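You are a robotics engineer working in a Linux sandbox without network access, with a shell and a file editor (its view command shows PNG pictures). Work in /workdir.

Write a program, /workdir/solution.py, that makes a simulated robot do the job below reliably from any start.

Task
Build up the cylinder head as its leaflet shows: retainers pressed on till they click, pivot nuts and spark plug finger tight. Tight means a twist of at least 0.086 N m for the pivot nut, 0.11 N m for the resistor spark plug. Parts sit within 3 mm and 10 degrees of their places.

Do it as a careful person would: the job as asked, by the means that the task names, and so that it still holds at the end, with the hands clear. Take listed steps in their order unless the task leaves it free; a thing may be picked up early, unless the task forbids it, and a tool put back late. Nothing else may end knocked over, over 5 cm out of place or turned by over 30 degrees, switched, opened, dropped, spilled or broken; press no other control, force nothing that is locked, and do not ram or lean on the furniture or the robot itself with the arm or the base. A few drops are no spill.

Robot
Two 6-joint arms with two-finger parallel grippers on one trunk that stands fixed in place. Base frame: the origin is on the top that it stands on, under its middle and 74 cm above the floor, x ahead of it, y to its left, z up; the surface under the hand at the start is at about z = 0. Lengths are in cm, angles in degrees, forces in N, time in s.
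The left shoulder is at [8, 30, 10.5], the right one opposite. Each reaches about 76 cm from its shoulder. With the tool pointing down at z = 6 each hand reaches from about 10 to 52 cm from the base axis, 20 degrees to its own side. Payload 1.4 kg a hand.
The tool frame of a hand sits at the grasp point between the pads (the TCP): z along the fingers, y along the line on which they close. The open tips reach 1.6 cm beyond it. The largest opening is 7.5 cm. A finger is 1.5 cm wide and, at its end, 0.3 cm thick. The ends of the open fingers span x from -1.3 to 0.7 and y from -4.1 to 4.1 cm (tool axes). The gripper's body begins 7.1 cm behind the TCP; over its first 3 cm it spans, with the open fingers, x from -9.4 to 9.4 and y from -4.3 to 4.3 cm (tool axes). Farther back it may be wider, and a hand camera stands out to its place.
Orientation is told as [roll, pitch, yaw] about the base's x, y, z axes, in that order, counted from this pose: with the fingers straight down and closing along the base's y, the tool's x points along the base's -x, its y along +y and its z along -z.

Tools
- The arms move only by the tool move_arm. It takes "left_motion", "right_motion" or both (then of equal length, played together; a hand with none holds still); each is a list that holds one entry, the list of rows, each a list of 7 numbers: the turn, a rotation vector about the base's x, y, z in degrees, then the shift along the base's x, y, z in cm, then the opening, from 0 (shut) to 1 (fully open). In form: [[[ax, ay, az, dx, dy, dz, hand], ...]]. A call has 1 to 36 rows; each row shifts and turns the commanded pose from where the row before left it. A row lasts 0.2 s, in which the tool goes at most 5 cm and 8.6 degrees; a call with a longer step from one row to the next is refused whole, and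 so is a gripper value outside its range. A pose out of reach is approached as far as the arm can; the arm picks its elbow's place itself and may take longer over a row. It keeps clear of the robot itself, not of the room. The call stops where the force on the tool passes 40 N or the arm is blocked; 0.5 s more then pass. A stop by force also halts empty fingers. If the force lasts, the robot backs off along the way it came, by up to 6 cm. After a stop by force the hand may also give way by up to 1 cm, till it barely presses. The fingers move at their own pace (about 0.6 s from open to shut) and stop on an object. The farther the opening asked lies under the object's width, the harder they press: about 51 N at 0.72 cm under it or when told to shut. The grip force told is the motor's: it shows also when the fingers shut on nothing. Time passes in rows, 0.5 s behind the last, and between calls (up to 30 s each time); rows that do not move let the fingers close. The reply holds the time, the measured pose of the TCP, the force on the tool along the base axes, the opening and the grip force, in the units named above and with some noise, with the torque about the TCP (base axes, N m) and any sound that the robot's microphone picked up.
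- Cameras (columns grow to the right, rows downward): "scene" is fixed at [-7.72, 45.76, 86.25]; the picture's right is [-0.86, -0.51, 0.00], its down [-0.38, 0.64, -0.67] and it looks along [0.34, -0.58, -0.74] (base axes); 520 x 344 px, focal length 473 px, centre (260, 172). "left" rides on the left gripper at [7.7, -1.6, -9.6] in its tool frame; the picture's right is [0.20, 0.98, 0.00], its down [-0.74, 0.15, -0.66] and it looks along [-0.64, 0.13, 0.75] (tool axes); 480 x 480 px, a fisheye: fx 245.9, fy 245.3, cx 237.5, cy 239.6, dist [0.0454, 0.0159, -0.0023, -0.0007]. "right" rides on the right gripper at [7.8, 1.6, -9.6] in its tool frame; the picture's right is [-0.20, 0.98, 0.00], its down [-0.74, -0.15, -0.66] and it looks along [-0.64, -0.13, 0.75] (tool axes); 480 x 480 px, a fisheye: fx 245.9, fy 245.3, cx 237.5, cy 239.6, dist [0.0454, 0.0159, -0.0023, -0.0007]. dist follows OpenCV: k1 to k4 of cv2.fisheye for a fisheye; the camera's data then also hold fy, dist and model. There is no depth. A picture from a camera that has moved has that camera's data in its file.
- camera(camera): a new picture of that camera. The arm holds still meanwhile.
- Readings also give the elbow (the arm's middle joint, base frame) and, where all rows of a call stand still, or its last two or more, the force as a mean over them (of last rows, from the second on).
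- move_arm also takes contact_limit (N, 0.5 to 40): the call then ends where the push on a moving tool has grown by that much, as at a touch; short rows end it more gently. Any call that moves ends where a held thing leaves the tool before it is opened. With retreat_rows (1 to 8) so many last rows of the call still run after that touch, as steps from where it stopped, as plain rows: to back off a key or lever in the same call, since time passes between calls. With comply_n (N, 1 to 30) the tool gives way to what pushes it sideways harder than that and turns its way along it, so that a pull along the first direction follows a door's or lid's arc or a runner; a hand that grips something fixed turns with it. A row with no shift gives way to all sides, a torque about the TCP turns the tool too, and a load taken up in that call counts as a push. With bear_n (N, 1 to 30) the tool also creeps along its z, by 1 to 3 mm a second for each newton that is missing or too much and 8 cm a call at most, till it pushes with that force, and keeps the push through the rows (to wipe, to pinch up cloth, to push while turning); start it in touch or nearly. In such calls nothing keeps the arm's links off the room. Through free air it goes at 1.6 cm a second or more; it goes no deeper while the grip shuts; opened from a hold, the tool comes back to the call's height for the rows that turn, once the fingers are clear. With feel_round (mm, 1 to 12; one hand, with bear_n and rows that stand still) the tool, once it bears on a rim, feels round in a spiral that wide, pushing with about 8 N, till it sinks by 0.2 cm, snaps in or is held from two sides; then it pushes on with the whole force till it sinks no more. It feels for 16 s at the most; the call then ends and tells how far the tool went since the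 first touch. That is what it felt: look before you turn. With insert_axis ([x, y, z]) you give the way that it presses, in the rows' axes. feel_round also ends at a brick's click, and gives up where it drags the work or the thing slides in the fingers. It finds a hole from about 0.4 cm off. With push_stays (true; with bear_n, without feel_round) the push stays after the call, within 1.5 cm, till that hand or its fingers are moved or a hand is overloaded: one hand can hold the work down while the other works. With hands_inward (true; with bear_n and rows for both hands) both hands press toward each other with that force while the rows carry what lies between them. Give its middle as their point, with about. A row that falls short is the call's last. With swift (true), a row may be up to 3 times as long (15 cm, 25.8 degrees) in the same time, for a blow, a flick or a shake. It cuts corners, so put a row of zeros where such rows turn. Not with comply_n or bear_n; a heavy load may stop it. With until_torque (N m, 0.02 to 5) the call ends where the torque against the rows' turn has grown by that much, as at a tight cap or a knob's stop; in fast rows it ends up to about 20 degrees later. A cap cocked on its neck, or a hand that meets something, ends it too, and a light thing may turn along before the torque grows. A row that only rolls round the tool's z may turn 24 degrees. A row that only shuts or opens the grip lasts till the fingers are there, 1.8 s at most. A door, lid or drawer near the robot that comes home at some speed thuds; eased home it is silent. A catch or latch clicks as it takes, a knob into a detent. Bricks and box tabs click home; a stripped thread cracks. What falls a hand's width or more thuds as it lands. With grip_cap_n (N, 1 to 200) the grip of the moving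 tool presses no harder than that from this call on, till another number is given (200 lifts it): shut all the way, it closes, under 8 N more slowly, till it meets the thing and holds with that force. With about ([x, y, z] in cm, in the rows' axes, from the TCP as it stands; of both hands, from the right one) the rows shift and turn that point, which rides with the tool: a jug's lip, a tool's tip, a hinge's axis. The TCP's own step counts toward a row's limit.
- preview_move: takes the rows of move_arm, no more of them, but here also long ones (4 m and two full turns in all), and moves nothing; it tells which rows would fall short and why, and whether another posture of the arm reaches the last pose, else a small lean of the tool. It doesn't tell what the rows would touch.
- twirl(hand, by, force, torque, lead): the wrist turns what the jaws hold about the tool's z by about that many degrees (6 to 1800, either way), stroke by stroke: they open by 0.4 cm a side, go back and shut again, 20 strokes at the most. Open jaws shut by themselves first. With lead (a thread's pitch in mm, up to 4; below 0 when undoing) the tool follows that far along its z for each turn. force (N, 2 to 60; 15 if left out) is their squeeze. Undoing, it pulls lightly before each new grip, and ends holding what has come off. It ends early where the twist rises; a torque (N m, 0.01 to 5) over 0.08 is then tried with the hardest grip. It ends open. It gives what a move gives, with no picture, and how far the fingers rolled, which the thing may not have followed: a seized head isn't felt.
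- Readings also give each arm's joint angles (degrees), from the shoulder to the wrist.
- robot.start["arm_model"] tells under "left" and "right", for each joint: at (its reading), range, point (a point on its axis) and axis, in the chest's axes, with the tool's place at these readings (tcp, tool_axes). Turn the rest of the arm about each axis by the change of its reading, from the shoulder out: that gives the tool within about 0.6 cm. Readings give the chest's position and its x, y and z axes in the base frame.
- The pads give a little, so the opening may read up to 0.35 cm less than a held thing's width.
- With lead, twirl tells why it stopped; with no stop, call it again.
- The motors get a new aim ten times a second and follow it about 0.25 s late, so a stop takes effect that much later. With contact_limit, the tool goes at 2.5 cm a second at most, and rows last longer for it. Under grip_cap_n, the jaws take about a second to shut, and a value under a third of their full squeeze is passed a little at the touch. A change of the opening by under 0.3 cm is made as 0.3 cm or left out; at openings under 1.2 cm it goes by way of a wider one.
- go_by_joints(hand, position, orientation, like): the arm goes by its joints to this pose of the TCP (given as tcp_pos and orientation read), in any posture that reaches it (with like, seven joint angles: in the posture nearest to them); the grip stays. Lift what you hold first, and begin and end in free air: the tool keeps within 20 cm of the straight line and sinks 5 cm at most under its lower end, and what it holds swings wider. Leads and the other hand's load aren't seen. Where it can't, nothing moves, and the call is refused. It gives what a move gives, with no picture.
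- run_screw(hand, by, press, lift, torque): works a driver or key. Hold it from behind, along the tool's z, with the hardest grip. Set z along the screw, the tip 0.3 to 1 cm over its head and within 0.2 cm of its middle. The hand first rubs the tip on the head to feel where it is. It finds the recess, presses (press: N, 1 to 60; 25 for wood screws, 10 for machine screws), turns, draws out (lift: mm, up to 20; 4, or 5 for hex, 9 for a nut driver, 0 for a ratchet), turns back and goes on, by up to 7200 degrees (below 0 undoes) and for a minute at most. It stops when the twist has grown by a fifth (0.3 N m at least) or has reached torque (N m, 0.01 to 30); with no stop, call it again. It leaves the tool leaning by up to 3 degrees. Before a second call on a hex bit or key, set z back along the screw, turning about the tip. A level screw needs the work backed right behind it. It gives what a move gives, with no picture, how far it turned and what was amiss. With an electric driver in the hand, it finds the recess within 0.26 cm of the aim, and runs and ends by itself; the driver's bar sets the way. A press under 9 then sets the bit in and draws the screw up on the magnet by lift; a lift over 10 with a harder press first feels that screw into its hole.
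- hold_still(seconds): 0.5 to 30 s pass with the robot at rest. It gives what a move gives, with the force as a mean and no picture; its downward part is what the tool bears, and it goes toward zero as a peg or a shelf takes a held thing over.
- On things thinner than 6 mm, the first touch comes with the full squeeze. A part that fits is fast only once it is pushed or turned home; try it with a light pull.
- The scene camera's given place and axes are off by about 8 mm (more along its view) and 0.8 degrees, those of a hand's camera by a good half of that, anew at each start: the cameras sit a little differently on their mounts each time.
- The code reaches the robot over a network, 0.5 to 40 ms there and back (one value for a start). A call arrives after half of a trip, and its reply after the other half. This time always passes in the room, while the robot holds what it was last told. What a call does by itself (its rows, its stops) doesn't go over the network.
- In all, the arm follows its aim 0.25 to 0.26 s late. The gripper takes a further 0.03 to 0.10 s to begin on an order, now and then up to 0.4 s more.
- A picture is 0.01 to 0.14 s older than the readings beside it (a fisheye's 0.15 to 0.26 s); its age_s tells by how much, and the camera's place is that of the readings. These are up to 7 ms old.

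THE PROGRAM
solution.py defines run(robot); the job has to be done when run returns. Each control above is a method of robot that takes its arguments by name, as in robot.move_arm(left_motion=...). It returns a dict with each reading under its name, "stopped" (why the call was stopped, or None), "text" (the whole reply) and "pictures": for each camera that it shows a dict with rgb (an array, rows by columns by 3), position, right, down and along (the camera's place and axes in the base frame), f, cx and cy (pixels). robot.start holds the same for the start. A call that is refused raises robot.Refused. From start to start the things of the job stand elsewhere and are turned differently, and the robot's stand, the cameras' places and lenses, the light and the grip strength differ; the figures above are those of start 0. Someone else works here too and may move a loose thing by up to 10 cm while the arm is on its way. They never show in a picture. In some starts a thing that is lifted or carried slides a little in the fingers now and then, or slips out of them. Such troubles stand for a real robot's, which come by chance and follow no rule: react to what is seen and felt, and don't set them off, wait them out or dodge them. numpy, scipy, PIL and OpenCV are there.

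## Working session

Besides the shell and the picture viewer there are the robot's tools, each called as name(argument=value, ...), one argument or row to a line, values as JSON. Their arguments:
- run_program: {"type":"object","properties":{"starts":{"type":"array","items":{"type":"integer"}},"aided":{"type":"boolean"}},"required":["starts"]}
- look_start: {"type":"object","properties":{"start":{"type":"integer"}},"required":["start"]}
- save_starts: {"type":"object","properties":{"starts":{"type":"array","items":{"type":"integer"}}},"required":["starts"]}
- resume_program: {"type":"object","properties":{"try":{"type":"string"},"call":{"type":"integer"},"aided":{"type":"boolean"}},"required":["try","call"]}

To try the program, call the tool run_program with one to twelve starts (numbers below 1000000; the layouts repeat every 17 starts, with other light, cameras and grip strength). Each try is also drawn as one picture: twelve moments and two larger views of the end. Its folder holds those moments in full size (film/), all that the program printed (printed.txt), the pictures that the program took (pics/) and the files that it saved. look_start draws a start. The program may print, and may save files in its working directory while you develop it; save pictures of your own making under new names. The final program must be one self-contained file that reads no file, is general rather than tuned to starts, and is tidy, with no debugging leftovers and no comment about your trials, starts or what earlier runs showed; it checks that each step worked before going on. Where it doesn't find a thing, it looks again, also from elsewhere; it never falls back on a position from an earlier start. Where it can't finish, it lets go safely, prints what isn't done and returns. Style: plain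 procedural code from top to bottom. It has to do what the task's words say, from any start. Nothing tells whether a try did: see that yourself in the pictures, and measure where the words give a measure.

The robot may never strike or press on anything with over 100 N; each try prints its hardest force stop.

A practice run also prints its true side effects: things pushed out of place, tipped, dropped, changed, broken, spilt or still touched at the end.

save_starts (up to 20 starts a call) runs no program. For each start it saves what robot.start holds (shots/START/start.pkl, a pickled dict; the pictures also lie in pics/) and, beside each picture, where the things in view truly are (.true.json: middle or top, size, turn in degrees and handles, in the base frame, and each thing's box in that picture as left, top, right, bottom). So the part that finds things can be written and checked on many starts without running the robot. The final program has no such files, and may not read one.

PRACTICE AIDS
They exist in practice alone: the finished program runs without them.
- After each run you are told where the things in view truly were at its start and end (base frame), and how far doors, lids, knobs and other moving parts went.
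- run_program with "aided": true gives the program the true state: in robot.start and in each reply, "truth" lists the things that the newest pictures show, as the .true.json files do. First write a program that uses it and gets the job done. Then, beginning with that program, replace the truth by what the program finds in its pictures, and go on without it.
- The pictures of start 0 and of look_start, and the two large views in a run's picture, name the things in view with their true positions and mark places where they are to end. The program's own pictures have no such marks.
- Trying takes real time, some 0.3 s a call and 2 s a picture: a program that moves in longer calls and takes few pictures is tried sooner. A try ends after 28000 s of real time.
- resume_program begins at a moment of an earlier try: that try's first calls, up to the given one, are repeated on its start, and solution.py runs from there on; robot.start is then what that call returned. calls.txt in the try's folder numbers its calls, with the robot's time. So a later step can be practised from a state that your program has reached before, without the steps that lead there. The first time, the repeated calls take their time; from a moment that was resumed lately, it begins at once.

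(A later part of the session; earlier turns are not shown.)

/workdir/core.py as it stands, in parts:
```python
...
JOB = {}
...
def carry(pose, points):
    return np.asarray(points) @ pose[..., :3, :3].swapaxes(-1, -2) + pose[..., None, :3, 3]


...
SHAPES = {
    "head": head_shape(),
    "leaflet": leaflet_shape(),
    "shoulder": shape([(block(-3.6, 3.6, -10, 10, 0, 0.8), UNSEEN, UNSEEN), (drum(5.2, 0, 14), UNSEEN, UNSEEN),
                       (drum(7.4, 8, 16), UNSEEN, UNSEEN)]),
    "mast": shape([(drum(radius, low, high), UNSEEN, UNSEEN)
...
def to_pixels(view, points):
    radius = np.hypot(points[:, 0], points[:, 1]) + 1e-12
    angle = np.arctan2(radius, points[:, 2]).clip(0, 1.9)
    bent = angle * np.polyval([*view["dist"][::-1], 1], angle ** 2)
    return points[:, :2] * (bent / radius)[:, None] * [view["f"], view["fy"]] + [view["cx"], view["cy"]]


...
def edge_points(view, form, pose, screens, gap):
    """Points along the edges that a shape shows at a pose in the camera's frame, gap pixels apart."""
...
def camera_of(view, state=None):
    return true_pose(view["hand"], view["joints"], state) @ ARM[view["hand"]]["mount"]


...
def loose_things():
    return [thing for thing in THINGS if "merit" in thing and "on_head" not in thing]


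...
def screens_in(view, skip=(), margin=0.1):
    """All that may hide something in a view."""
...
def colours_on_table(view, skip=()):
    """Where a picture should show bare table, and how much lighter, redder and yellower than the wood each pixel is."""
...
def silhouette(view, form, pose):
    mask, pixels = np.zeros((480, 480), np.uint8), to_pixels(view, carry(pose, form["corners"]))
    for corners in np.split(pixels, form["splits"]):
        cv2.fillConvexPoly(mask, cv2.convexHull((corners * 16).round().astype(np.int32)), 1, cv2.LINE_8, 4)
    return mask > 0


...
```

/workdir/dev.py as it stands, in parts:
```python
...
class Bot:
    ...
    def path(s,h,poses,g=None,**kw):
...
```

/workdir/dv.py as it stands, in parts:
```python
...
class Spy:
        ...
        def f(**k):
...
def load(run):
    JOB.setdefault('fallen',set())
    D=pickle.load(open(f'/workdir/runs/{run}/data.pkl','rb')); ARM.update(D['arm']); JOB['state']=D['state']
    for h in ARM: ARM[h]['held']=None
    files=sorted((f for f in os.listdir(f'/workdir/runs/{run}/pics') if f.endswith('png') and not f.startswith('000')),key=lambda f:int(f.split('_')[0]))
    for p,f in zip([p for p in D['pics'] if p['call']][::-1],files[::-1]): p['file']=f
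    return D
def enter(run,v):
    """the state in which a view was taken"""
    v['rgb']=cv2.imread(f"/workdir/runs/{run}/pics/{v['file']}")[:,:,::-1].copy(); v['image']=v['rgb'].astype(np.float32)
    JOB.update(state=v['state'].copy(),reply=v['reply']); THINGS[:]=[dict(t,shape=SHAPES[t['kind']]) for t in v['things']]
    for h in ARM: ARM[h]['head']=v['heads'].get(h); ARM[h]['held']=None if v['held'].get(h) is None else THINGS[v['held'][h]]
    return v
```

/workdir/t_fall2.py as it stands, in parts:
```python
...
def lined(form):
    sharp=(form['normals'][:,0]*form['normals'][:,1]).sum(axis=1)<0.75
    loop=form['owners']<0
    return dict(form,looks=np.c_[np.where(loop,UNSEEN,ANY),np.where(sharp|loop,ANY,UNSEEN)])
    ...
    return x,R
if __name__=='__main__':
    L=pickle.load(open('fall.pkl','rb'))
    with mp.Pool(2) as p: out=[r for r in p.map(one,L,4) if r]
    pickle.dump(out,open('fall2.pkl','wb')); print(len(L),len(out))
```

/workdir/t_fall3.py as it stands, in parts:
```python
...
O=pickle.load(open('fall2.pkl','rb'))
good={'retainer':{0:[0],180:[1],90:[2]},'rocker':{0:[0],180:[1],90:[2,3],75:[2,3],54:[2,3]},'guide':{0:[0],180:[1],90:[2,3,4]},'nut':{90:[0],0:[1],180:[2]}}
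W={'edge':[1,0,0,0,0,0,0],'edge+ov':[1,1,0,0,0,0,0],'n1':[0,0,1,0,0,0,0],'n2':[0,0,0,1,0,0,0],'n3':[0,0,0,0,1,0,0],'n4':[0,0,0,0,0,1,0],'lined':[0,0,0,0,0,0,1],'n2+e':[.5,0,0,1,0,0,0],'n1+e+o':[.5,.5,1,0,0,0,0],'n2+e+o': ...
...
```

```bash
cd /workdir; cat > t_fall4.py <<'E'
from t_fall2 import *
O=pickle.load(open('fall2.pkl','rb'))
for tilt in (0,180):
    m=np.array([[R[0][0][0][4],R[1][0][0][4]] for (run,call,k,t),R in O if k=='retainer' and t['tilt']==tilt])
    print(tilt,np.percentile(m[:,0],[0,10,50,90,100]),np.percentile(m[:,1],[0,10,50,90,100]),np.percentile(m[:,0]-m[:,1],[0,5,10,50,90,95,100]))
tiles=[]
for (run,call,k,t),R in [o for o in O if o[0][2]=='retainer' and o[0][3]['tilt']==180][::2][:12]:
    D=load(run); v=enter(run,dict(next(p for p in D['pics'] if p['call']==call))); pose=inv(camera_of(v))@R[1][0][1]
    c=to_pixels(v,carry(pose,[SHAPES[k]['middle']]))[0].round().astype(int); r=25; z=4
    im=cv2.resize(v['rgb'][c[1]-r:c[1]+r,c[0]-r:c[0]+r],None,fx=z,fy=z,interpolation=cv2.INTER_CUBIC); im2=im.copy()
    for p in edge_points(v,lined(SHAPES[k]),pose,[],1.5)['pixels']: cv2.circle(im2,tuple(((p-c+r+.5)*z).round().astype(int)),1,(0,255,255),-1)
    tiles+=[im,im2]
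cv2.imwrite('v/a.png',np.vstack([np.hstack(tiles[i:i+6]) for i in range(0,len(tiles),6)])[:,:,::-1])
E
rm -f v/a.png; python t_fall4.py
```

```text
0 [0.53 0.67 0.75 0.8  0.83] [0.14 0.24 0.38 0.52 0.59] [0.07 0.17 0.23 0.36 0.51 0.53 0.57]
180 [0.33 0.48 0.62 0.68 0.74] [0.34 0.51 0.66 0.74 0.75] [-0.34 -0.23 -0.12 -0.02  0.1   0.13  0.15]
```

View /workdir/v/a.png

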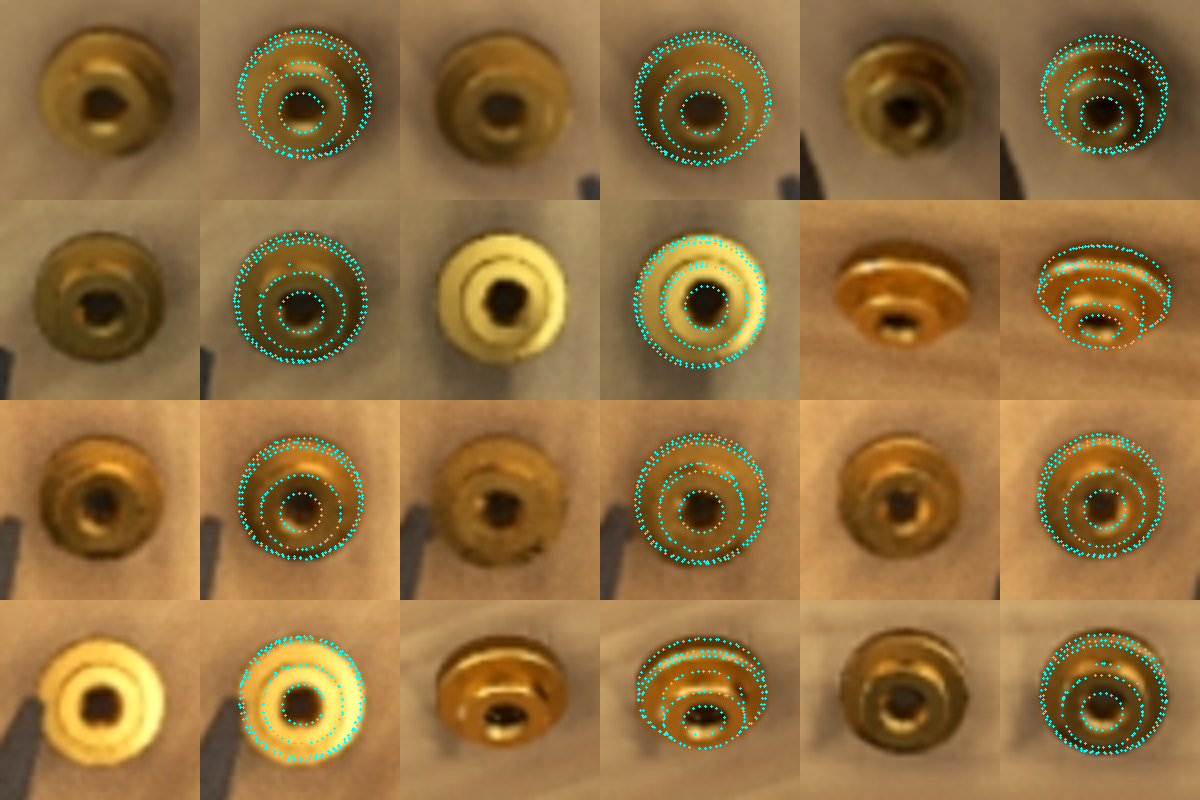

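```bash
cd /workdir; cat src/f_plan.py
```

```text
# ---------------------------------------------------------------- choosing hand, grasp and way

LIFT = 3.5


def opening_for(width):
    return min(width + 1.2, FULL_OPENING)


def pads_point(lean, depth, height):
    """The point of the pads, in the tool's frame, that is to meet a point at a height over the table."""
    point, corner = np.array([0, 0, depth]), np.array([0.6 if lean > 0 else -0.6, 0, 1.46])
    return corner + (point - corner) * min(1, (height - 0.01) / (downward(0, lean)[2, :3] @ (point - corner)))


@lru_cache(None)
def grasps_of(kind):
    """The ways to take a part: the tool's pose in the part's frame as it holds it, and as it reaches for it.

    A hand that reaches askew turns the part as the fingers close.
    """
    part, grasps = PARTS[kind], []
    for rest, (number, (point, axes, width, depth)) in product(part["rests"] + [at()] * (kind == "rod"), enumerate(part["grips"])):
        point, level = carry(rest, [point])[0], [axis for axis in axes @ rest[:3, :3].T if abs(axis[2]) < 0.1]
        turns = [np.degrees(np.arctan2(axis[1], axis[0])) + side for axis in level for side in (-90, 90)]
        skews = list(product((0, -10, 10), (0, -15, 15) if width < 2.3 else (0,))) if len(turns) == 2 and width > 1 else [(0, 0)]
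        for turn, lean, (tilt, twist) in product(turns, range(-40, 46, 5), skews):
            holding, reaching = (inv(rest) @ at(*point) @ rz(turn) @ skew @ downward(0, lean) @ at(*-pads_point(lean, depth, point[2]))
                                 for skew in (at(), rz(twist) @ rx(tilt)))
            if distances_to(hand_shape(opening_for(width)), carry(inv(reaching), SHAPES[kind]["dots"])).min() > 0:
                grasps.append(dict(holding=holding, reaching=reaching, width=width, fits=number == tilt == twist == 0,
                                   skew=0.2 * (abs(tilt) + abs(twist)), low=point[2] < 0.5))
    return grasps


def shun(hand, tool):
    """Notes a pose of the tool at which something failed, so that the next plan is another."""
    ARM[hand]["shunned"].append(np.nan_to_num(joints_for(hand, tool), nan=999))


def shun_grasp(hand, thing, grasp):
    """Notes that a hand failed to take a part with a grasp; any grasp of that width is then less welcome."""
    shun(hand, thing["pose"] @ grasp["reaching"])
    thing.setdefault("failures", []).append((hand, grasp["width"]))


def strain(hand, tools, rises):
    """What it costs to work at these poses of the tool and so high above them; infinite where out of reach."""
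    postures = np.array([joints_for(hand, at(z=height) @ tools) for height in rises])
    room, lean = leeway(hand, postures).min(axis=0), np.degrees(np.arccos(-tools[..., 2, 2].clip(-1, 1)))
    camera_below = (-tools[..., 2, :3] @ MOUNT[hand][:3, 3]).clip(0)
    base = ARM[hand]["base"]
    span = (tools @ inv(ARM[hand]["tip"]))[..., :2, 3] - base
    near_mast = (14 - norm(base + span * (-span @ base / (span ** 2).sum(axis=-1)).clip(0, 1)[..., None], axis=-1)).clip(0, 5)
    failures = sum(np.exp(-(norm(postures[0] - joints, axis=-1) / 25) ** 2) for joints in ARM[hand]["shunned"])
    stretch = ((35 - postures[..., 2].min(axis=0)) / 15).clip(0) ** 2
    costs = 4 / np.maximum(room, 2.5) + (lean / 40) ** 2 + stretch + 0.6 * camera_below + 0.7 * near_mast + 1.5 * failures
    return np.where(room > 2.5, costs, np.inf)


def body_gap(hand, postures, width):
    """The least gap between a hand and the robot's body as the robot reckons it, which is what it keeps clear by."""
    dots = carry(read_pose(hand, postures), hand_shape(round(width, 1))["dots"]).reshape(-1, 3)
    return min(distances_to(thing["shape"], dots[norm(dots[:, :2] - thing["pose"][:2, 3], axis=1) < 10] - thing["pose"][:3, 3]).min(initial=3)
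               for thing in things_of("shoulder") + things_of("mast"))


def crowding(hand, tool, rises, room, width):
    """What it costs to go straight down to a pose of the tool; infinite where the room is in the way."""
    postures = joints_for(hand, at(z=np.linspace(0, max(rises), 4)) @ tool)
    gap = min(body_gap(hand, postures, width) - 0.2, *(gap_at(hand, joints, room, width, False) for joints in postures))
    return np.inf if gap < 0.05 else 1.5 * max(1 / (gap + 0.1) - 1.2, 0)


def open_places(thing, count=14):
    """Places on open parts of the table, spread out before the robot, each with every turn."""
    spots = np.array([(x, y) for x in range(14, 48, 2) for y in range(-42, 43, 2)])
    dots = np.concatenate([carry(place_of(other), other["shape"]["dots"]) for other in things_but([thing])])
    gaps = cKDTree(dots[:, :2]).query(spots)[0] - max(thing["shape"]["radius"] - 4, 0)
    reach = np.min([norm(spots - ARM[hand]["base"], axis=1) for hand in HANDS], axis=0)
    merit, poses = np.where((gaps > 5) & (reach > 17), np.minimum(gaps, 11) - 0.15 * abs(reach - 28), -np.inf), []
    for _ in range(count):
        if merit.max() > -np.inf:
            spot = spots[merit.argmax()]
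            merit[norm(spots - spot, axis=1) < 7] = -np.inf
            poses += list(at(*spot) @ rz(ROUND[::2]))
    return np.array(poses).reshape(-1, 4, 4)


def centred(kind, poses):
    """The same poses of a part, with its middle over the origin."""
    middles = carry(poses, [SHAPES[kind]["middle"]])[..., 0, :]
    return at(-middles[..., 0], -middles[..., 1]) @ poses


def headroom(tools, width):
    """By how much the hand may sink from these poses: the fingers to the table, all else to a little over it."""
    corners = np.r_[hand_shape(round(opening_for(width), 1))["corners"], CAMERA_BOX["corners"]]
    return (tools[..., 2, :3] @ corners.T + tools[..., 2, 3:] - 0.8 * (corners[:, 2] < -3)).min(axis=-1)


def above_table(tools, widths):
    """Whether the hand is level enough and clear of the table at each of these poses."""
    tilts = abs(tools[..., 2, 1])
    clear = (tilts < 0.2) & (tools[..., 2, 2] < -0.6)
    for width in set(widths):
        chosen = clear & (widths == width)
        clear[chosen] = headroom(tools[chosen], width) > -0.01 - 2 * tilts[chosen].clip(0, 0.1)
    return clear


def seats_at(kind, place):
    return at(*place, PARTS[kind]["seat"]) @ rz(PARTS[kind]["turns"])


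def taking_costs(thing):
    """What each grasp of a part, where it is, costs each hand, but for what is in the way."""
    grasps = grasps_of(thing["kind"])
    tools, widths, skews = (np.array([grasp[key] for grasp in grasps]) for key in ("reaching", "width", "skew"))
    tools = thing["pose"] @ tools
    failures = [sum(widths == width for tried, width in thing.get("failures", ()) if tried == hand) for hand in HANDS]
    costs = [strain(hand, tools, (0, LIFT + 1)) + skews + 1.5 * count for hand, count in zip(HANDS, failures)]
    return np.where(above_table(tools, widths), costs, np.inf)


def choose_move(thing, place):
    """The first of the fewest and easiest moves that bring a part to its place on the head.

    Gives the cost of all moves, the hand, the grasp and where to set the part down (None: on the head).
    """
    kind, part, first = thing["kind"], PARTS[thing["kind"]], taking_costs(thing)
    seats, entry = head_pose() @ seats_at(kind, place), part["gates"][0] - part["seat"] + 0.6
    poses = np.r_[thing["pose"][None], seats, open_places(thing) @ centred(kind, part["rests"][0])]
    on_head = np.isin(np.arange(len(poses)), 1 + np.arange(len(seats)))
    useful = np.isfinite(first).any(axis=0) | [grasp["fits"] for grasp in grasps_of(kind)]
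    grasps = [grasp for grasp, wanted in zip(grasps_of(kind), useful) if wanted]
    holding, widths, fits, skews = (np.array([grasp[key] for grasp in grasps]) for key in ("holding", "width", "fits", "skew"))
    usable, heights = {False: above_table(poses[-1] @ holding, widths), True: fits}, {False: (0, LIFT + 1), True: (0, entry, entry + 1.5)}
    costs = np.full((len(poses), 2, len(grasps)), np.inf)
    for (side, hand), (node, goal) in product(enumerate(HANDS), enumerate(on_head)):
        costs[node, side, usable[goal]] = strain(hand, poses[node] @ holding[usable[goal]], heights[goal]) + skews[usable[goal]]
    costs[0] = first[:, useful]
    costs, checked = (costs + 0.3 * ~fits).reshape(len(poses), -1), set()
    rooms = [room_for(hand, [thing], drops=()) for hand in HANDS]
    while True:
        ahead, steps = np.where(on_head, 0, np.inf), []
        for _ in range(4):
            arrive = costs + ahead[:, None]
            leave = costs + arrive.min(axis=0) + 4
            steps.append((leave.argmin(axis=1), arrive.argmin(axis=0)))
            ahead = np.where(on_head, 0, leave.min(axis=1))
        if ahead[0] == np.inf:
            return np.inf, None, None, None
        node, route = 0, []
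        for grasp_from, node_with in steps[::-1]:
            if not on_head[node]:
                route += [(node, grasp_from[node]), (node_with[grasp_from[node]], grasp_from[node])]
                node = route[-1][0]
        if checked.issuperset(route):
            node, number = route[1]
            return ahead[0], HANDS[number // len(grasps)], grasps[number % len(grasps)], None if on_head[node] else poses[node]
        for node, number in set(route) - checked:
            side, grasp = divmod(number, len(grasps))
            tool = poses[node] @ grasps[grasp]["holding" if node else "reaching"]
            costs[node, number] += crowding(HANDS[side], tool, heights[on_head[node]], rooms[side], opening_for(widths[grasp]))
            checked.add((node, number))


def askew(kind, poses):
    """How far these poses of a part are tilted from its usual rest."""
    return np.degrees(abs(np.arccos(poses[..., 2, 2].clip(-1, 1)) - np.arccos(PARTS[kind]["rests"][0][2, 2])))


def releases(kind, in_hand, width):
    """The lowest poses in which a held part can be let go over the origin, for each lean of the tool, and their costs."""
    poses = centred(kind, downward(0, np.arange(-55, 71, 5)) @ in_hand)
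    poses = at(z=-carry(poses, SHAPES[kind]["corners"])[..., 2].min(axis=-1)) @ poses
    falls = (-headroom(poses @ inv(in_hand), width)).clip(0)
    return at(z=falls) @ poses, np.where(falls < 3.2, askew(kind, poses) / 4 + falls, np.inf)


def choose_clearing(thing):
    """The hand and the grasp with which a part is best taken, to be laid down in its usual rest. Both None if there is none."""
    grasps, costs = grasps_of(thing["kind"]), taking_costs(thing)
    for number in np.flatnonzero(np.isfinite(costs).any(axis=0)):
        costs[:, number] += releases(thing["kind"], inv(grasps[number]["holding"]), grasps[number]["width"])[1].min()
    rooms, best = [room_for(hand, [thing], drops=()) for hand in HANDS], (np.inf, None, None)
    for side, number in zip(*np.unravel_index(np.argsort(costs, axis=None), costs.shape)):
        if costs[side, number] < best[0]:
            tool, opening = thing["pose"] @ grasps[number]["reaching"], opening_for(grasps[number]["width"])
            cost = costs[side, number] + crowding(HANDS[side], tool, (0, LIFT + 1), rooms[side], opening)
            if cost < best[0]:
                best = cost, HANDS[side], grasps[number]
    return best[1:]
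```

```bash
cd /workdir; cat src/d_move.py
```

```text
# ---------------------------------------------------------------- moving

FRICTION = np.array([0.35, 0.55, 0.6, 0.45, 0.45, 0.38])
STIFFNESS = np.array([1.4, 1.4, 1.4, 0.17, 0.17, 0.17])  # N m a degree
FULL_OPENING = 7.5
CAMERA_BOX = shape([(carry(at(7.8, 0, -9.65) @ ry(-41), block(-1.9, 1.9, -3.5, 3.5, -3.4, 0.3)), UNSEEN, UNSEEN),
                    (block(0, 7, -2.5, 2.5, -13, -9.5), UNSEEN, UNSEEN)])


def take_command(hand):
    """Makes the commanded pose a known one: where the tool is."""
    reply = JOB["reply"]
    ARM[hand].update(command=read_pose(hand, joints_now(hand)), adrift=False)
    try:
        JOB["reply"] = JOB["robot"].go_by_joints(hand=hand, position=reply[hand + "_tcp_pos"],
                                                 orientation=reply[hand + "_orientation"], like=reply[hand + "_joint angles"])
    except JOB["robot"].Refused:
        pass


def send(hand, commands, grips, **options):
    """Plays commanded poses as rows. False if the call was stopped."""
    arm, rows = ARM[hand], []
    for before, after, grip in zip([arm["command"], *commands], commands, grips):
        rows.append([*to_step(after @ inv(before))[3:], *(after - before)[:3, 3], grip])
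    for first in range(0, len(rows), 36):
        part = np.array(rows[first:first + 36], float)
        try:
            reply = JOB["reply"] = JOB["robot"].move_arm(**{hand + "_motion": [part.tolist()]}, **options)
        except JOB["robot"].Refused:
            return False
        arm.update(command=commands[first + len(part) - 1], grip=part[-1, 6])
        JOB["clicks"] += any(sound in reply["text"].partition("heard:")[2] for sound in ("snap", "click"))
        if "now the measured" in reply["text"]:
            arm.update(command=read_pose(hand, joints_now(hand)), adrift=True)
            return False
        if reply["stopped"] or "out of reach" in reply["text"]:
            take_command(hand)
            return False
    return True


def commands_for(hand, path):
    """Commanded poses that lead the joints along a path in spite of their friction."""
    arm, commands = ARM[hand], []
    before = joints_now(hand)
    lag = ((read_joints(hand, arm["command"]) - before) / FRICTION).clip(-1, 1)
    last = arm["command"]
    for joints in path:
        lag = (lag + (joints - before) / 0.2).clip(-1, 1)
        command, before = read_pose(hand, within_limits(hand, joints + FRICTION * lag)), joints
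        step = to_step(inv(last) @ command)
        commands += list(between(last, command, int(max(norm(step[:3]) / 4.8, norm(step[3:]) / 8.4)) + 1))
        last = command
    return commands


def follow(hand, path, grip=None, **options):
    commands = commands_for(hand, [joints for joints in path if np.isfinite(joints).all()])
    return send(hand, commands + commands[-1:], [ARM[hand]["grip"] if grip is None else grip] * (len(commands) + 1), **options)


def slide(hand, pose, step=1.0, **options):
    """Takes the tool to a pose along a straight line."""
    way = to_step(inv(tool_now(hand)) @ pose)
    path = joints_for(hand, between(tool_now(hand), pose, int(max(norm(way[:3]) / step, norm(way[3:]) / 6)) + 1))
    reached = np.cumprod(leeway(hand, path) > -3) > 0
    return reached.any() and follow(hand, path[reached], **options) and reached.all()


def lower(hand, depth):
    """Takes the commanded pose straight down, so that the tool keeps the line on which it has settled."""
    command = true_pose(hand, read_joints(hand, ARM[hand]["command"]))
    path = joints_for(hand, at(z=-np.r_[np.linspace(0, depth, int(abs(depth) / 0.35) + 2)[1:], depth]) @ command)
    path = within_limits(hand, path[np.cumprod(leeway(hand, path) > -3) > 0])
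    return send(hand, read_pose(hand, path), [ARM[hand]["grip"]] * len(path))


def rise(hand, height):
    """Lifts the tool straight up, and takes the other arm away if that is in its way."""
    goal = at(z=height) @ tool_now(hand)
    for _ in range(3):
        slide(hand, goal)
        if (goal - tool_now(hand))[2, 3] < 0.8:
            return
        park(other_than(hand))


def set_grip(hand, width, rows=1, **options):
    send(hand, [ARM[hand]["command"]] * (rows + 1), [np.clip(width / FULL_OPENING, 0, 1)] * (rows + 1), **options)


def sweep(hand, start, end):
    """The joints along the straight way between two postures, a third of a fast row apart."""
    poses = read_pose(hand, np.linspace(start, end, 9))
    steps = np.array([to_step(step) for step in inv(poses[:-1]) @ poses[1:]])
    count = 8 * max(norm(steps[:, :3], axis=1).max() / 1.2, norm(steps[:, 3:], axis=1).max() / 2.5)
    return np.linspace(start, end, int(count) + 2)[1:]


def arm_balls(hand, joints):
    """Centres of balls of 4 cm radius that cover an arm's links down to the wrist, and the motor that stands out there."""
    arm = ARM[hand]
    slopes = np.radians(np.cumsum(joints[..., 1:4], axis=-1))
    links = np.stack([np.sin(slopes), np.cos(slopes)], axis=-1) * arm["links"][:, None]
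    shares = np.array([np.clip(t - np.arange(3), 0, 1) for t in np.r_[np.arange(0, 2.01, 0.125), 2.5, 3]])
    flat = arm["shoulder"] + shares @ links
    motor = flat[..., -1:, :] + unit(links[..., 2:, :]) @ [[-1.2, 7], [-7, -1.2]]
    flat = np.concatenate([flat, motor], axis=-2)
    return carry(at(*arm["base"]) @ rz(joints[..., 0]), np.insert(flat, 1, 0, axis=-1))


def arm_dots(hand):
    """Points all round an arm, as far from it as the robot keeps its other arm."""
    dots = [ball + ring(5, z, corners=8) for ball in arm_balls(hand, joints_now(hand)) for z in (-3, 3)]
    dots += [carry(tool_now(hand), form["dots"]) for form in (hand_shape(round(width_now(hand), 1)), CAMERA_BOX)]
    dots = thinned(np.concatenate(dots), 2)
    return thinned(np.concatenate([dots + shift for shift in (*ring(3.5, 0, corners=6), (0, 0, -3.5), (0, 0, 0), (0, 0, 3.5))]), 1.5)


def room_for(hand, skip=(), drops=(0,)):
    """Points on all that this hand has to keep clear of, with the other arm lowered by each of the drops."""
    dots = [carry(place_of(thing), thing["shape"]["dots"]) for thing in things_but([ARM[hand]["held"], *skip])]
    return cKDTree(np.concatenate(dots + [arm_dots(other_than(hand)) - [0, 0, drop] for drop in drops]))


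def forms_in_hand(hand, width):
    """The shapes that ride with the tool, with their poses in it."""
    thing = ARM[hand]["held"]
    return [(hand_shape(round(width, 1)), np.eye(4)), (CAMERA_BOX, np.eye(4))] + ([(thing["shape"], thing["in_hand"])] if thing else [])


def gap_at(hand, joints, room, width, loaded=True):
    """The gap between the room and the arm, with its load or without, up to 3 cm."""
    tool, gap = true_pose(hand, joints), min(3, room.query(arm_balls(hand, joints)[7:])[0].min() - 4.5)
    for form, offset in forms_in_hand(hand, width)[:2 + loaded]:
        near = room.data[room.query_ball_point(carry(tool @ offset, [form["middle"]])[0], form["radius"] + 3)]
        near = carry(inv(tool @ offset), near)
        near = near[((near > form["corners"].min(axis=0) - 3) & (near < form["corners"].max(axis=0) + 3)).all(axis=1)]
        gap = distances_to(form, near).min(initial=gap)
    return gap


def height_at(hand, joints, width):
    """How high the lowest point of the hand and its load is."""
    corners = np.concatenate([carry(offset, form["corners"]) for form, offset in forms_in_hand(hand, width)])
    return carry(true_pose(hand, joints), corners)[..., 2].min(axis=-1)


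def travel(hand, pose, width=None):
    """Takes the tool to a pose through free air, slowly where it is narrow. False if there is no way."""
    if ARM[hand]["adrift"]:
        take_command(hand)
    start, end, room = joints_now(hand), joints_for(hand, pose), room_for(hand)
    if leeway(hand, end) < 0.5:
        return False
    opening, ends = max(width_now(hand), width or 0), np.array([start, end])
    end_gaps = np.array([[gap_at(hand, joints, room, opening) for joints in ends], height_at(hand, ends, opening) - JOB["floor"]])

    def free(path):
        away = norm(true_pose(hand, path)[:, None, :3, 3] - true_pose(hand, ends)[:, :3, 3], axis=2)
        gaps, heights = np.minimum(1.5, (end_gaps[:, None] - 0.2 + 0.12 * (away - 6).clip(0)).min(axis=2))
        return ((height_at(hand, path, opening) > heights + JOB["floor"]).all()
                and all(gap_at(hand, path[k], room, opening) > gaps[k] for k in np.argsort(np.arange(len(path)) % 5)))

    routes = [[]] if free(sweep(hand, start, end)) else []
    vias = start + (end - start) * JOB["random"].uniform(-0.1, 1.1, (200, 1))
    vias += JOB["random"].normal([0, -12, -8, -8, 0, 0], [14, 14, 14, 14, 8, 10], vias.shape)
    lifted = [joints_for(hand, at(z=height) @ tool @ ry(-lean)) for tool in (tool_now(hand), pose)
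              for height, lean in ((3, 0), (6, 0), (10, 0), (7, 10), (12, 15))]
    onward, back = [], []
    for via in sorted((via for via in (*lifted, *vias) if leeway(hand, via) > 2), key=lambda via: norm(via - start) + norm(end - via)):
        if routes or not free(via[None]):
            continue
        reached, leads = free(sweep(hand, start, via)), free(sweep(hand, via, end))
        if reached and leads:
            routes = [[via]]
        elif reached:
            routes = [[via, other] for other in back[:4] if free(sweep(hand, via, other))]
            onward.append(via)
        elif leads:
            routes = [[other, via] for other in onward[:4] if free(sweep(hand, other, via))]
            back.append(via)
    if not routes:
        return False
    postures, path = [start, *routes[0], end], []
    for first, last in zip(postures, postures[1:]):
        path += [joints for k, joints in enumerate(sweep(hand, first, last)[:-1]) if k % 3 == 2 or gap_at(hand, joints, room, opening) < 2.5]
        path += [last]
    return follow(hand, path, None if width is None else width / FULL_OPENING)


def park(hand):
    """Takes an arm out of the way, to its own side."""
    for bearing in (50, 70, 25):
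        pose = at(*ARM[hand]["base"]) @ rz(bearing if hand == "left" else -bearing) @ at(24, 0, 24) @ downward(0, 25)
        if norm((pose - tool_now(hand))[:3, 3]) < 5 or travel(hand, pose):
            return


def settle(hand, pose, point=(0, 0, 0), tolerance=0.08, tries=5):
    """Brings a point that rides with the tool to where it is at this pose, and gives by how much it still misses.

    The joints stick, so each try backs off first.
    """
    aim = goal = joints_for(hand, pose)
    rising = 3 * np.nan_to_num(joints_for(hand, at(z=0.5) @ pose) - goal)[1:4]
    back = np.r_[1, rising * min(1, 5 / (abs(rising).max() + 1e-9)), 1.6, 1.6]
    for attempt in range(tries + 1):
        miss = norm((carry(pose, [point]) - carry(tool_now(hand), [point])) * [1, 1, 0.4])
        if miss < tolerance or attempt == tries or leeway(hand, goal) < -1:
            break
        if not follow(hand, [aim + back * share for share in (0.5, 1, 1, 0.75, 0.5, 0.25, 0)]):
            return np.inf
        aim = goal + (aim - goal + (goal - joints_now(hand)) * (0.8 if attempt == 0 else 0.5)).clip(-2, 2)
    return miss
```

```bash
cd /workdir; cat > t_fall5.py <<'E'
from dv import *
O=pickle.load(open('fall2.pkl','rb')); seen=set(); ok=0
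for (run,call,k,t),R in O:
    key=(run,k,tuple(t['centre']))
    if key in seen: continue
    seen.add(key); D=load(run); v=next(p for p in D['pics'] if p['call']==call)
    L=[(norm(carry(x['pose'],[SHAPES[x['kind']]['middle']])[0][:2]-t['centre'][:2]),x) for x in v['things'] if 'merit' in x]
    d,x=min(L,key=lambda a:a[0]); tilt=round(np.degrees(np.arccos(x['pose'][2,2].clip(-1,1))))
    if d<2.5 and x['kind']==k and abs(tilt-t['tilt'])<10: ok+=1; continue
    print(run,call,k,t['tilt'],'->',x['kind'],tilt,f"d {d:.1f} merit {x['merit']:.2f}")
print(ok,len(seen))
E
python t_fall5.py
cat > t_fall6.py <<'E'
from t_fall2 import *
from collections import defaultdict
O=pickle.load(open('fall2.pkl','rb'))
good={'retainer':{0:[0],180:[1],90:[2]},'rocker':{0:[0],180:[1],90:[2,3],75:[2,3],54:[2,3]},'guide':{0:[0],180:[1],90:[2,3,4]},'nut':{90:[0],0:[1],180:[2]}}
rows=[]
for (run,call,k,t),R in O:
    if max(b[0][-1] for r in R for b in r)<.9: continue
    D=load(run) if not rows or rows[-1][0]!=run else D; v=dict(next(p for p in D['pics'] if p['call']==call)); JOB['state']=v['state']; back=inv(camera_of(v))
    rows.append((run,k,t,[[(*b[0][:7],np.log(len(edge_points(v,lined(SHAPES[k]),back@b[1],[],1.5)['pixels'])+1)) for b in r] for r in R]))
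for w in ([0,0,0,0,1,0,0,0],[0,0,0,0,1,0,0,.2],[0,0,0,0,1,0,0,.4],[.3,.3,0,0,1,0,0,.3],[.3,.3,0,0,1,0,0,.45],[.3,0,0,0,1,0,0,.35],[0,.5,0,0,1,0,0,.35]):
    M=defaultdict(list); G=defaultdict(list)
    for run,k,t,R in rows:
        s=np.array([max(np.dot(b,w) for b in r) for r in R]); g=good[k][t['tilt']]; name=k[:3]+str(t['tilt'] if t['tilt'] in(0,180) else 90)
        M[name].append(s[g].max()-np.delete(s,g).max()); G[name,run,tuple(t['centre']),tuple(g)].append(s)
    W=defaultdict(list)
    for (name,_,_,g),s in G.items(): s=np.mean(s[:3],axis=0); W[name].append(s[list(g)].max()-np.delete(s,list(g)).max())
    print(w,' '.join(f'{k}:{(np.array(m)<0).sum()}({min(W[k]):.2f})' for k,m in sorted(M.items())))
E
python t_fall6.py
```

```text
040_start72 212 rocker 180 -> retainer 0 d 1.1 merit 1.80
040_start72 464 rocker 54 -> rocker 90 d 0.8 merit 1.35
040_start73 114 rocker 75 -> rocker 90 d 0.5 merit 1.52
040_start73 469 rocker 0 -> rocker 180 d 0.6 merit 1.56
040_start73 546 retainer 180 -> retainer 90 d 1.6 merit 1.50
040_start74 68 retainer 0 -> retainer 180 d 0.9 merit 1.74
040_start74 199 retainer 0 -> retainer 180 d 0.9 merit 1.73
040_start74 282 rocker 0 -> rocker 180 d 0.9 merit 1.67
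040_start75 73 retainer 180 -> retainer 0 d 0.7 merit 1.61
040_start75 196 retainer 180 -> retainer 90 d 1.6 merit 1.70
48 58
[0, 0, 0, 0, 1, 0, 0, 0] gui0:1(0.29) gui180:0(0.23) gui90:0(0.40) nut0:0(0.15) nut180:0(0.30) nut90:2(0.11) ret0:0(0.24) ret180:12(-0.09) ret90:0(0.37) roc0:1(0.04) roc180:0(0.17) roc90:2(0.09)
[0, 0, 0, 0, 1, 0, 0, 0.2] gui0:1(0.23) gui180:0(0.23) gui90:0(0.38) nut0:1(0.11) nut180:0(0.35) nut90:4(0.09) ret0:0(0.27) ret180:9(-0.04) ret90:0(0.36) roc0:1(0.06) roc180:0(0.15) roc90:2(0.07)
[0, 0, 0, 0, 1, 0, 0, 0.4] gui0:1(0.17) gui180:0(0.23) gui90:0(0.33) nut0:2(0.06) nut180:0(0.40) nut90:6(0.06) ret0:1(0.24) ret180:5(0.01) ret90:0(0.35) roc0:1(0.07) roc180:0(0.12) roc90:2(0.05)
[0.3, 0.3, 0, 0, 1, 0, 0, 0.3] gui0:1(0.27) gui180:0(0.33) gui90:0(0.50) nut0:0(0.16) nut180:0(0.44) nut90:0(0.24) ret0:0(0.29) ret180:9(-0.04) ret90:0(0.52) roc0:2(0.11) roc180:0(0.17) roc90:2(0.04)
[0.3, 0.3, 0, 0, 1, 0, 0, 0.45] gui0:1(0.22) gui180:0(0.33) gui90:0(0.48) nut0:2(0.13) nut180:0(0.48) nut90:1(0.21) ret0:0(0.26) ret180:5(0.00) ret90:0(0.52) roc0:1(0.13) roc180:0(0.15) roc90:2(0.02)
[0.3, 0, 0, 0, 1, 0, 0, 0.35] gui0:1(0.24) gui180:0(0.29) gui90:0(0.43) nut0:1(0.14) nut180:0(0.43) nut90:1(0.15) ret0:0(0.27) ret180:8(-0.01) ret90:0(0.44) roc0:1(0.10) roc180:0(0.16) roc90:2(0.04)
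[0, 0.5, 0, 0, 1, 0, 0, 0.35] gui0:1(0.21) gui180:0(0.29) gui90:0(0.47) nut0:2(0.09) nut180:0(0.43) nut90:1(0.20) ret0:0(0.26) ret180:9(-0.02) ret90:0(0.49) roc0:1(0.10) roc180:0(0.17) roc90:2(0.02)
```

```bash
cd /workdir; cat > t_fall7.py <<'E'
from t_fall2 import *
from collections import defaultdict
good={'retainer':{0:[0],180:[1],90:[2]},'rocker':{0:[0],180:[1],90:[2,3],75:[2,3],54:[2,3]},'guide':{0:[0],180:[1],90:[2,3,4]},'nut':{90:[0],0:[1],180:[2]}}
def prep(o):
    (run,call,k,t),R=o
    if max(b[0][-1] for r in R for b in r)<.9: return None
    D=load(run); v=enter(run,dict(next(p for p in D['pics'] if p['call']==call))); back=inv(camera_of(v)); screens=screens_in(v,loose_things()); bare,_=colours_on_table(v,loose_things())
    L=np.log(cv2.GaussianBlur(v['image'],(0,0),.7)+15); grad=np.sqrt((cv2.Sobel(L,-1,1,0)**2+cv2.Sobel(L,-1,0,1)**2).mean(axis=2))/8
    out=[]
    for r in R:
        o2=[]
        for b in r:
            pose=back@b[1]; e=edge_points(v,lined(SHAPES[k]),pose,screens,0.7)
            m=np.full((480,480),255,np.uint8); p=e['pixels'].round().astype(int); m[p[:,1],p[:,0]]=0
            d=cv2.distanceTransform(m,cv2.DIST_L2,5); drawn=silhouette(v,SHAPES[k],pose); reg=(cv2.dilate(drawn.astype(np.uint8),np.ones((9,9)))>0)&bare
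            o2.append((b[0],d[reg],grad[reg],drawn[reg]))
        out.append(o2)
    return run,k,t,out
def ev(rows,name,f):
    M=defaultdict(list); G=defaultdict(list)
    for run,k,t,R in rows:
        s=np.array([max(np.nan_to_num(f(*b),nan=-9) for b in r) for r in R]); g=good[k][t['tilt']]; nm=k[:3]+str(t['tilt'] if t['tilt'] in(0,180) else 90)
        M[nm].append(s[g].max()-np.delete(s,g).max()); G[nm,run,tuple(t['centre']),tuple(g)].append(s)
    W=defaultdict(list)
    for (nm,_,_,g),s in G.items(): s=np.mean(s[:3],axis=0); W[nm].append(s[list(g)].max()-np.delete(s,list(g)).max())
    print(f'{name:14}',' '.join(f'{k}:{(np.array(m)<0).sum()}({min(W[k]):.2f})' for k,m in sorted(M.items())))
if __name__=='__main__':
    import warnings; warnings.simplefilter('ignore')
    if not os.path.exists('fall7.pkl'):
        with mp.Pool(2) as p: pickle.dump([r for r in p.map(prep,pickle.load(open('fall2.pkl','rb')),8) if r],open('fall7.pkl','wb'))
    rows=pickle.load(open('fall7.pkl','rb'))
    ncc=lambda d,g,sg,k:np.corrcoef(np.exp(-.5*(d/sg)**2),g/(g+k))[0,1]
    for sg,k in ((2.2,.05),(1.6,.02),(2.2,.02),(3,.03),(2.2,.01)):
        ev(rows,f'ncc {sg} {k}',lambda b,d,g,i:ncc(d,g,sg,k))
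    for k in (.02,.05):
        ev(rows,f'in {k}',lambda b,d,g,i:ncc(d[i],g[i],1.6,k))
        ev(rows,f'mix {k}',lambda b,d,g,i:ncc(d,g,2,k)+.3*(b[0]+b[1]))
E
export OMP_NUM_THREADS=1; python t_fall7.py
```

```text
ncc 2.2 0.05   gui0:1(0.28) gui180:0(0.25) gui90:0(0.38) nut0:0(0.13) nut180:0(0.27) nut90:6(0.10) ret0:0(0.24) ret180:11(-0.04) ret90:0(0.34) roc0:1(0.03) roc180:0(0.16) roc90:2(0.09)
ncc 1.6 0.02   gui0:1(0.28) gui180:0(0.21) gui90:0(0.40) nut0:0(0.13) nut180:0(0.29) nut90:1(0.11) ret0:0(0.23) ret180:11(-0.04) ret90:0(0.33) roc0:1(0.04) roc180:0(0.18) roc90:2(0.09)
ncc 2.2 0.02   gui0:1(0.28) gui180:1(0.24) gui90:0(0.38) nut0:0(0.11) nut180:0(0.26) nut90:4(0.09) ret0:0(0.23) ret180:9(-0.02) ret90:0(0.33) roc0:1(0.03) roc180:0(0.17) roc90:2(0.09)
ncc 3 0.03     gui0:1(0.25) gui180:1(0.25) gui90:0(0.33) nut0:0(0.10) nut180:0(0.24) nut90:9(0.06) ret0:0(0.23) ret180:8(-0.01) ret90:0(0.32) roc0:1(0.02) roc180:1(0.15) roc90:2(0.09)
ncc 2.2 0.01   gui0:1(0.27) gui180:1(0.23) gui90:0(0.37) nut0:1(0.10) nut180:0(0.25) nut90:4(0.09) ret0:3(0.22) ret180:7(-0.00) ret90:0(0.30) roc0:1(0.03) roc180:0(0.18) roc90:2(0.09)
in 0.02        gui0:1(0.31) gui180:1(0.25) gui90:0(0.36) nut0:0(0.13) nut180:0(0.29) nut90:11(-0.05) ret0:0(0.37) ret180:27(-0.26) ret90:0(0.18) roc0:1(0.13) roc180:1(0.15) roc90:2(0.21)
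mix 0.02       gui0:1(0.35) gui180:0(0.34) gui90:0(0.51) nut0:0(0.19) nut180:0(0.34) nut90:0(0.25) ret0:0(0.32) ret180:11(-0.05) ret90:0(0.50) roc0:2(0.08) roc180:0(0.22) roc90:2(0.06)
in 0.05        gui0:1(0.31) gui180:1(0.27) gui90:0(0.37) nut0:0(0.14) nut180:0(0.24) nut90:12(-0.07) ret0:0(0.36) ret180:27(-0.28) ret90:0(0.17) roc0:2(0.12) roc180:0(0.15) roc90:2(0.20)
mix 0.05       gui0:1(0.36) gui180:0(0.35) gui90:0(0.51) nut0:0(0.22) nut180:0(0.35) nut90:0(0.24) ret0:0(0.34) ret180:11(-0.07) ret90:0(0.51) roc0:2(0.08) roc180:0(0.21) roc90:1(0.08)
```

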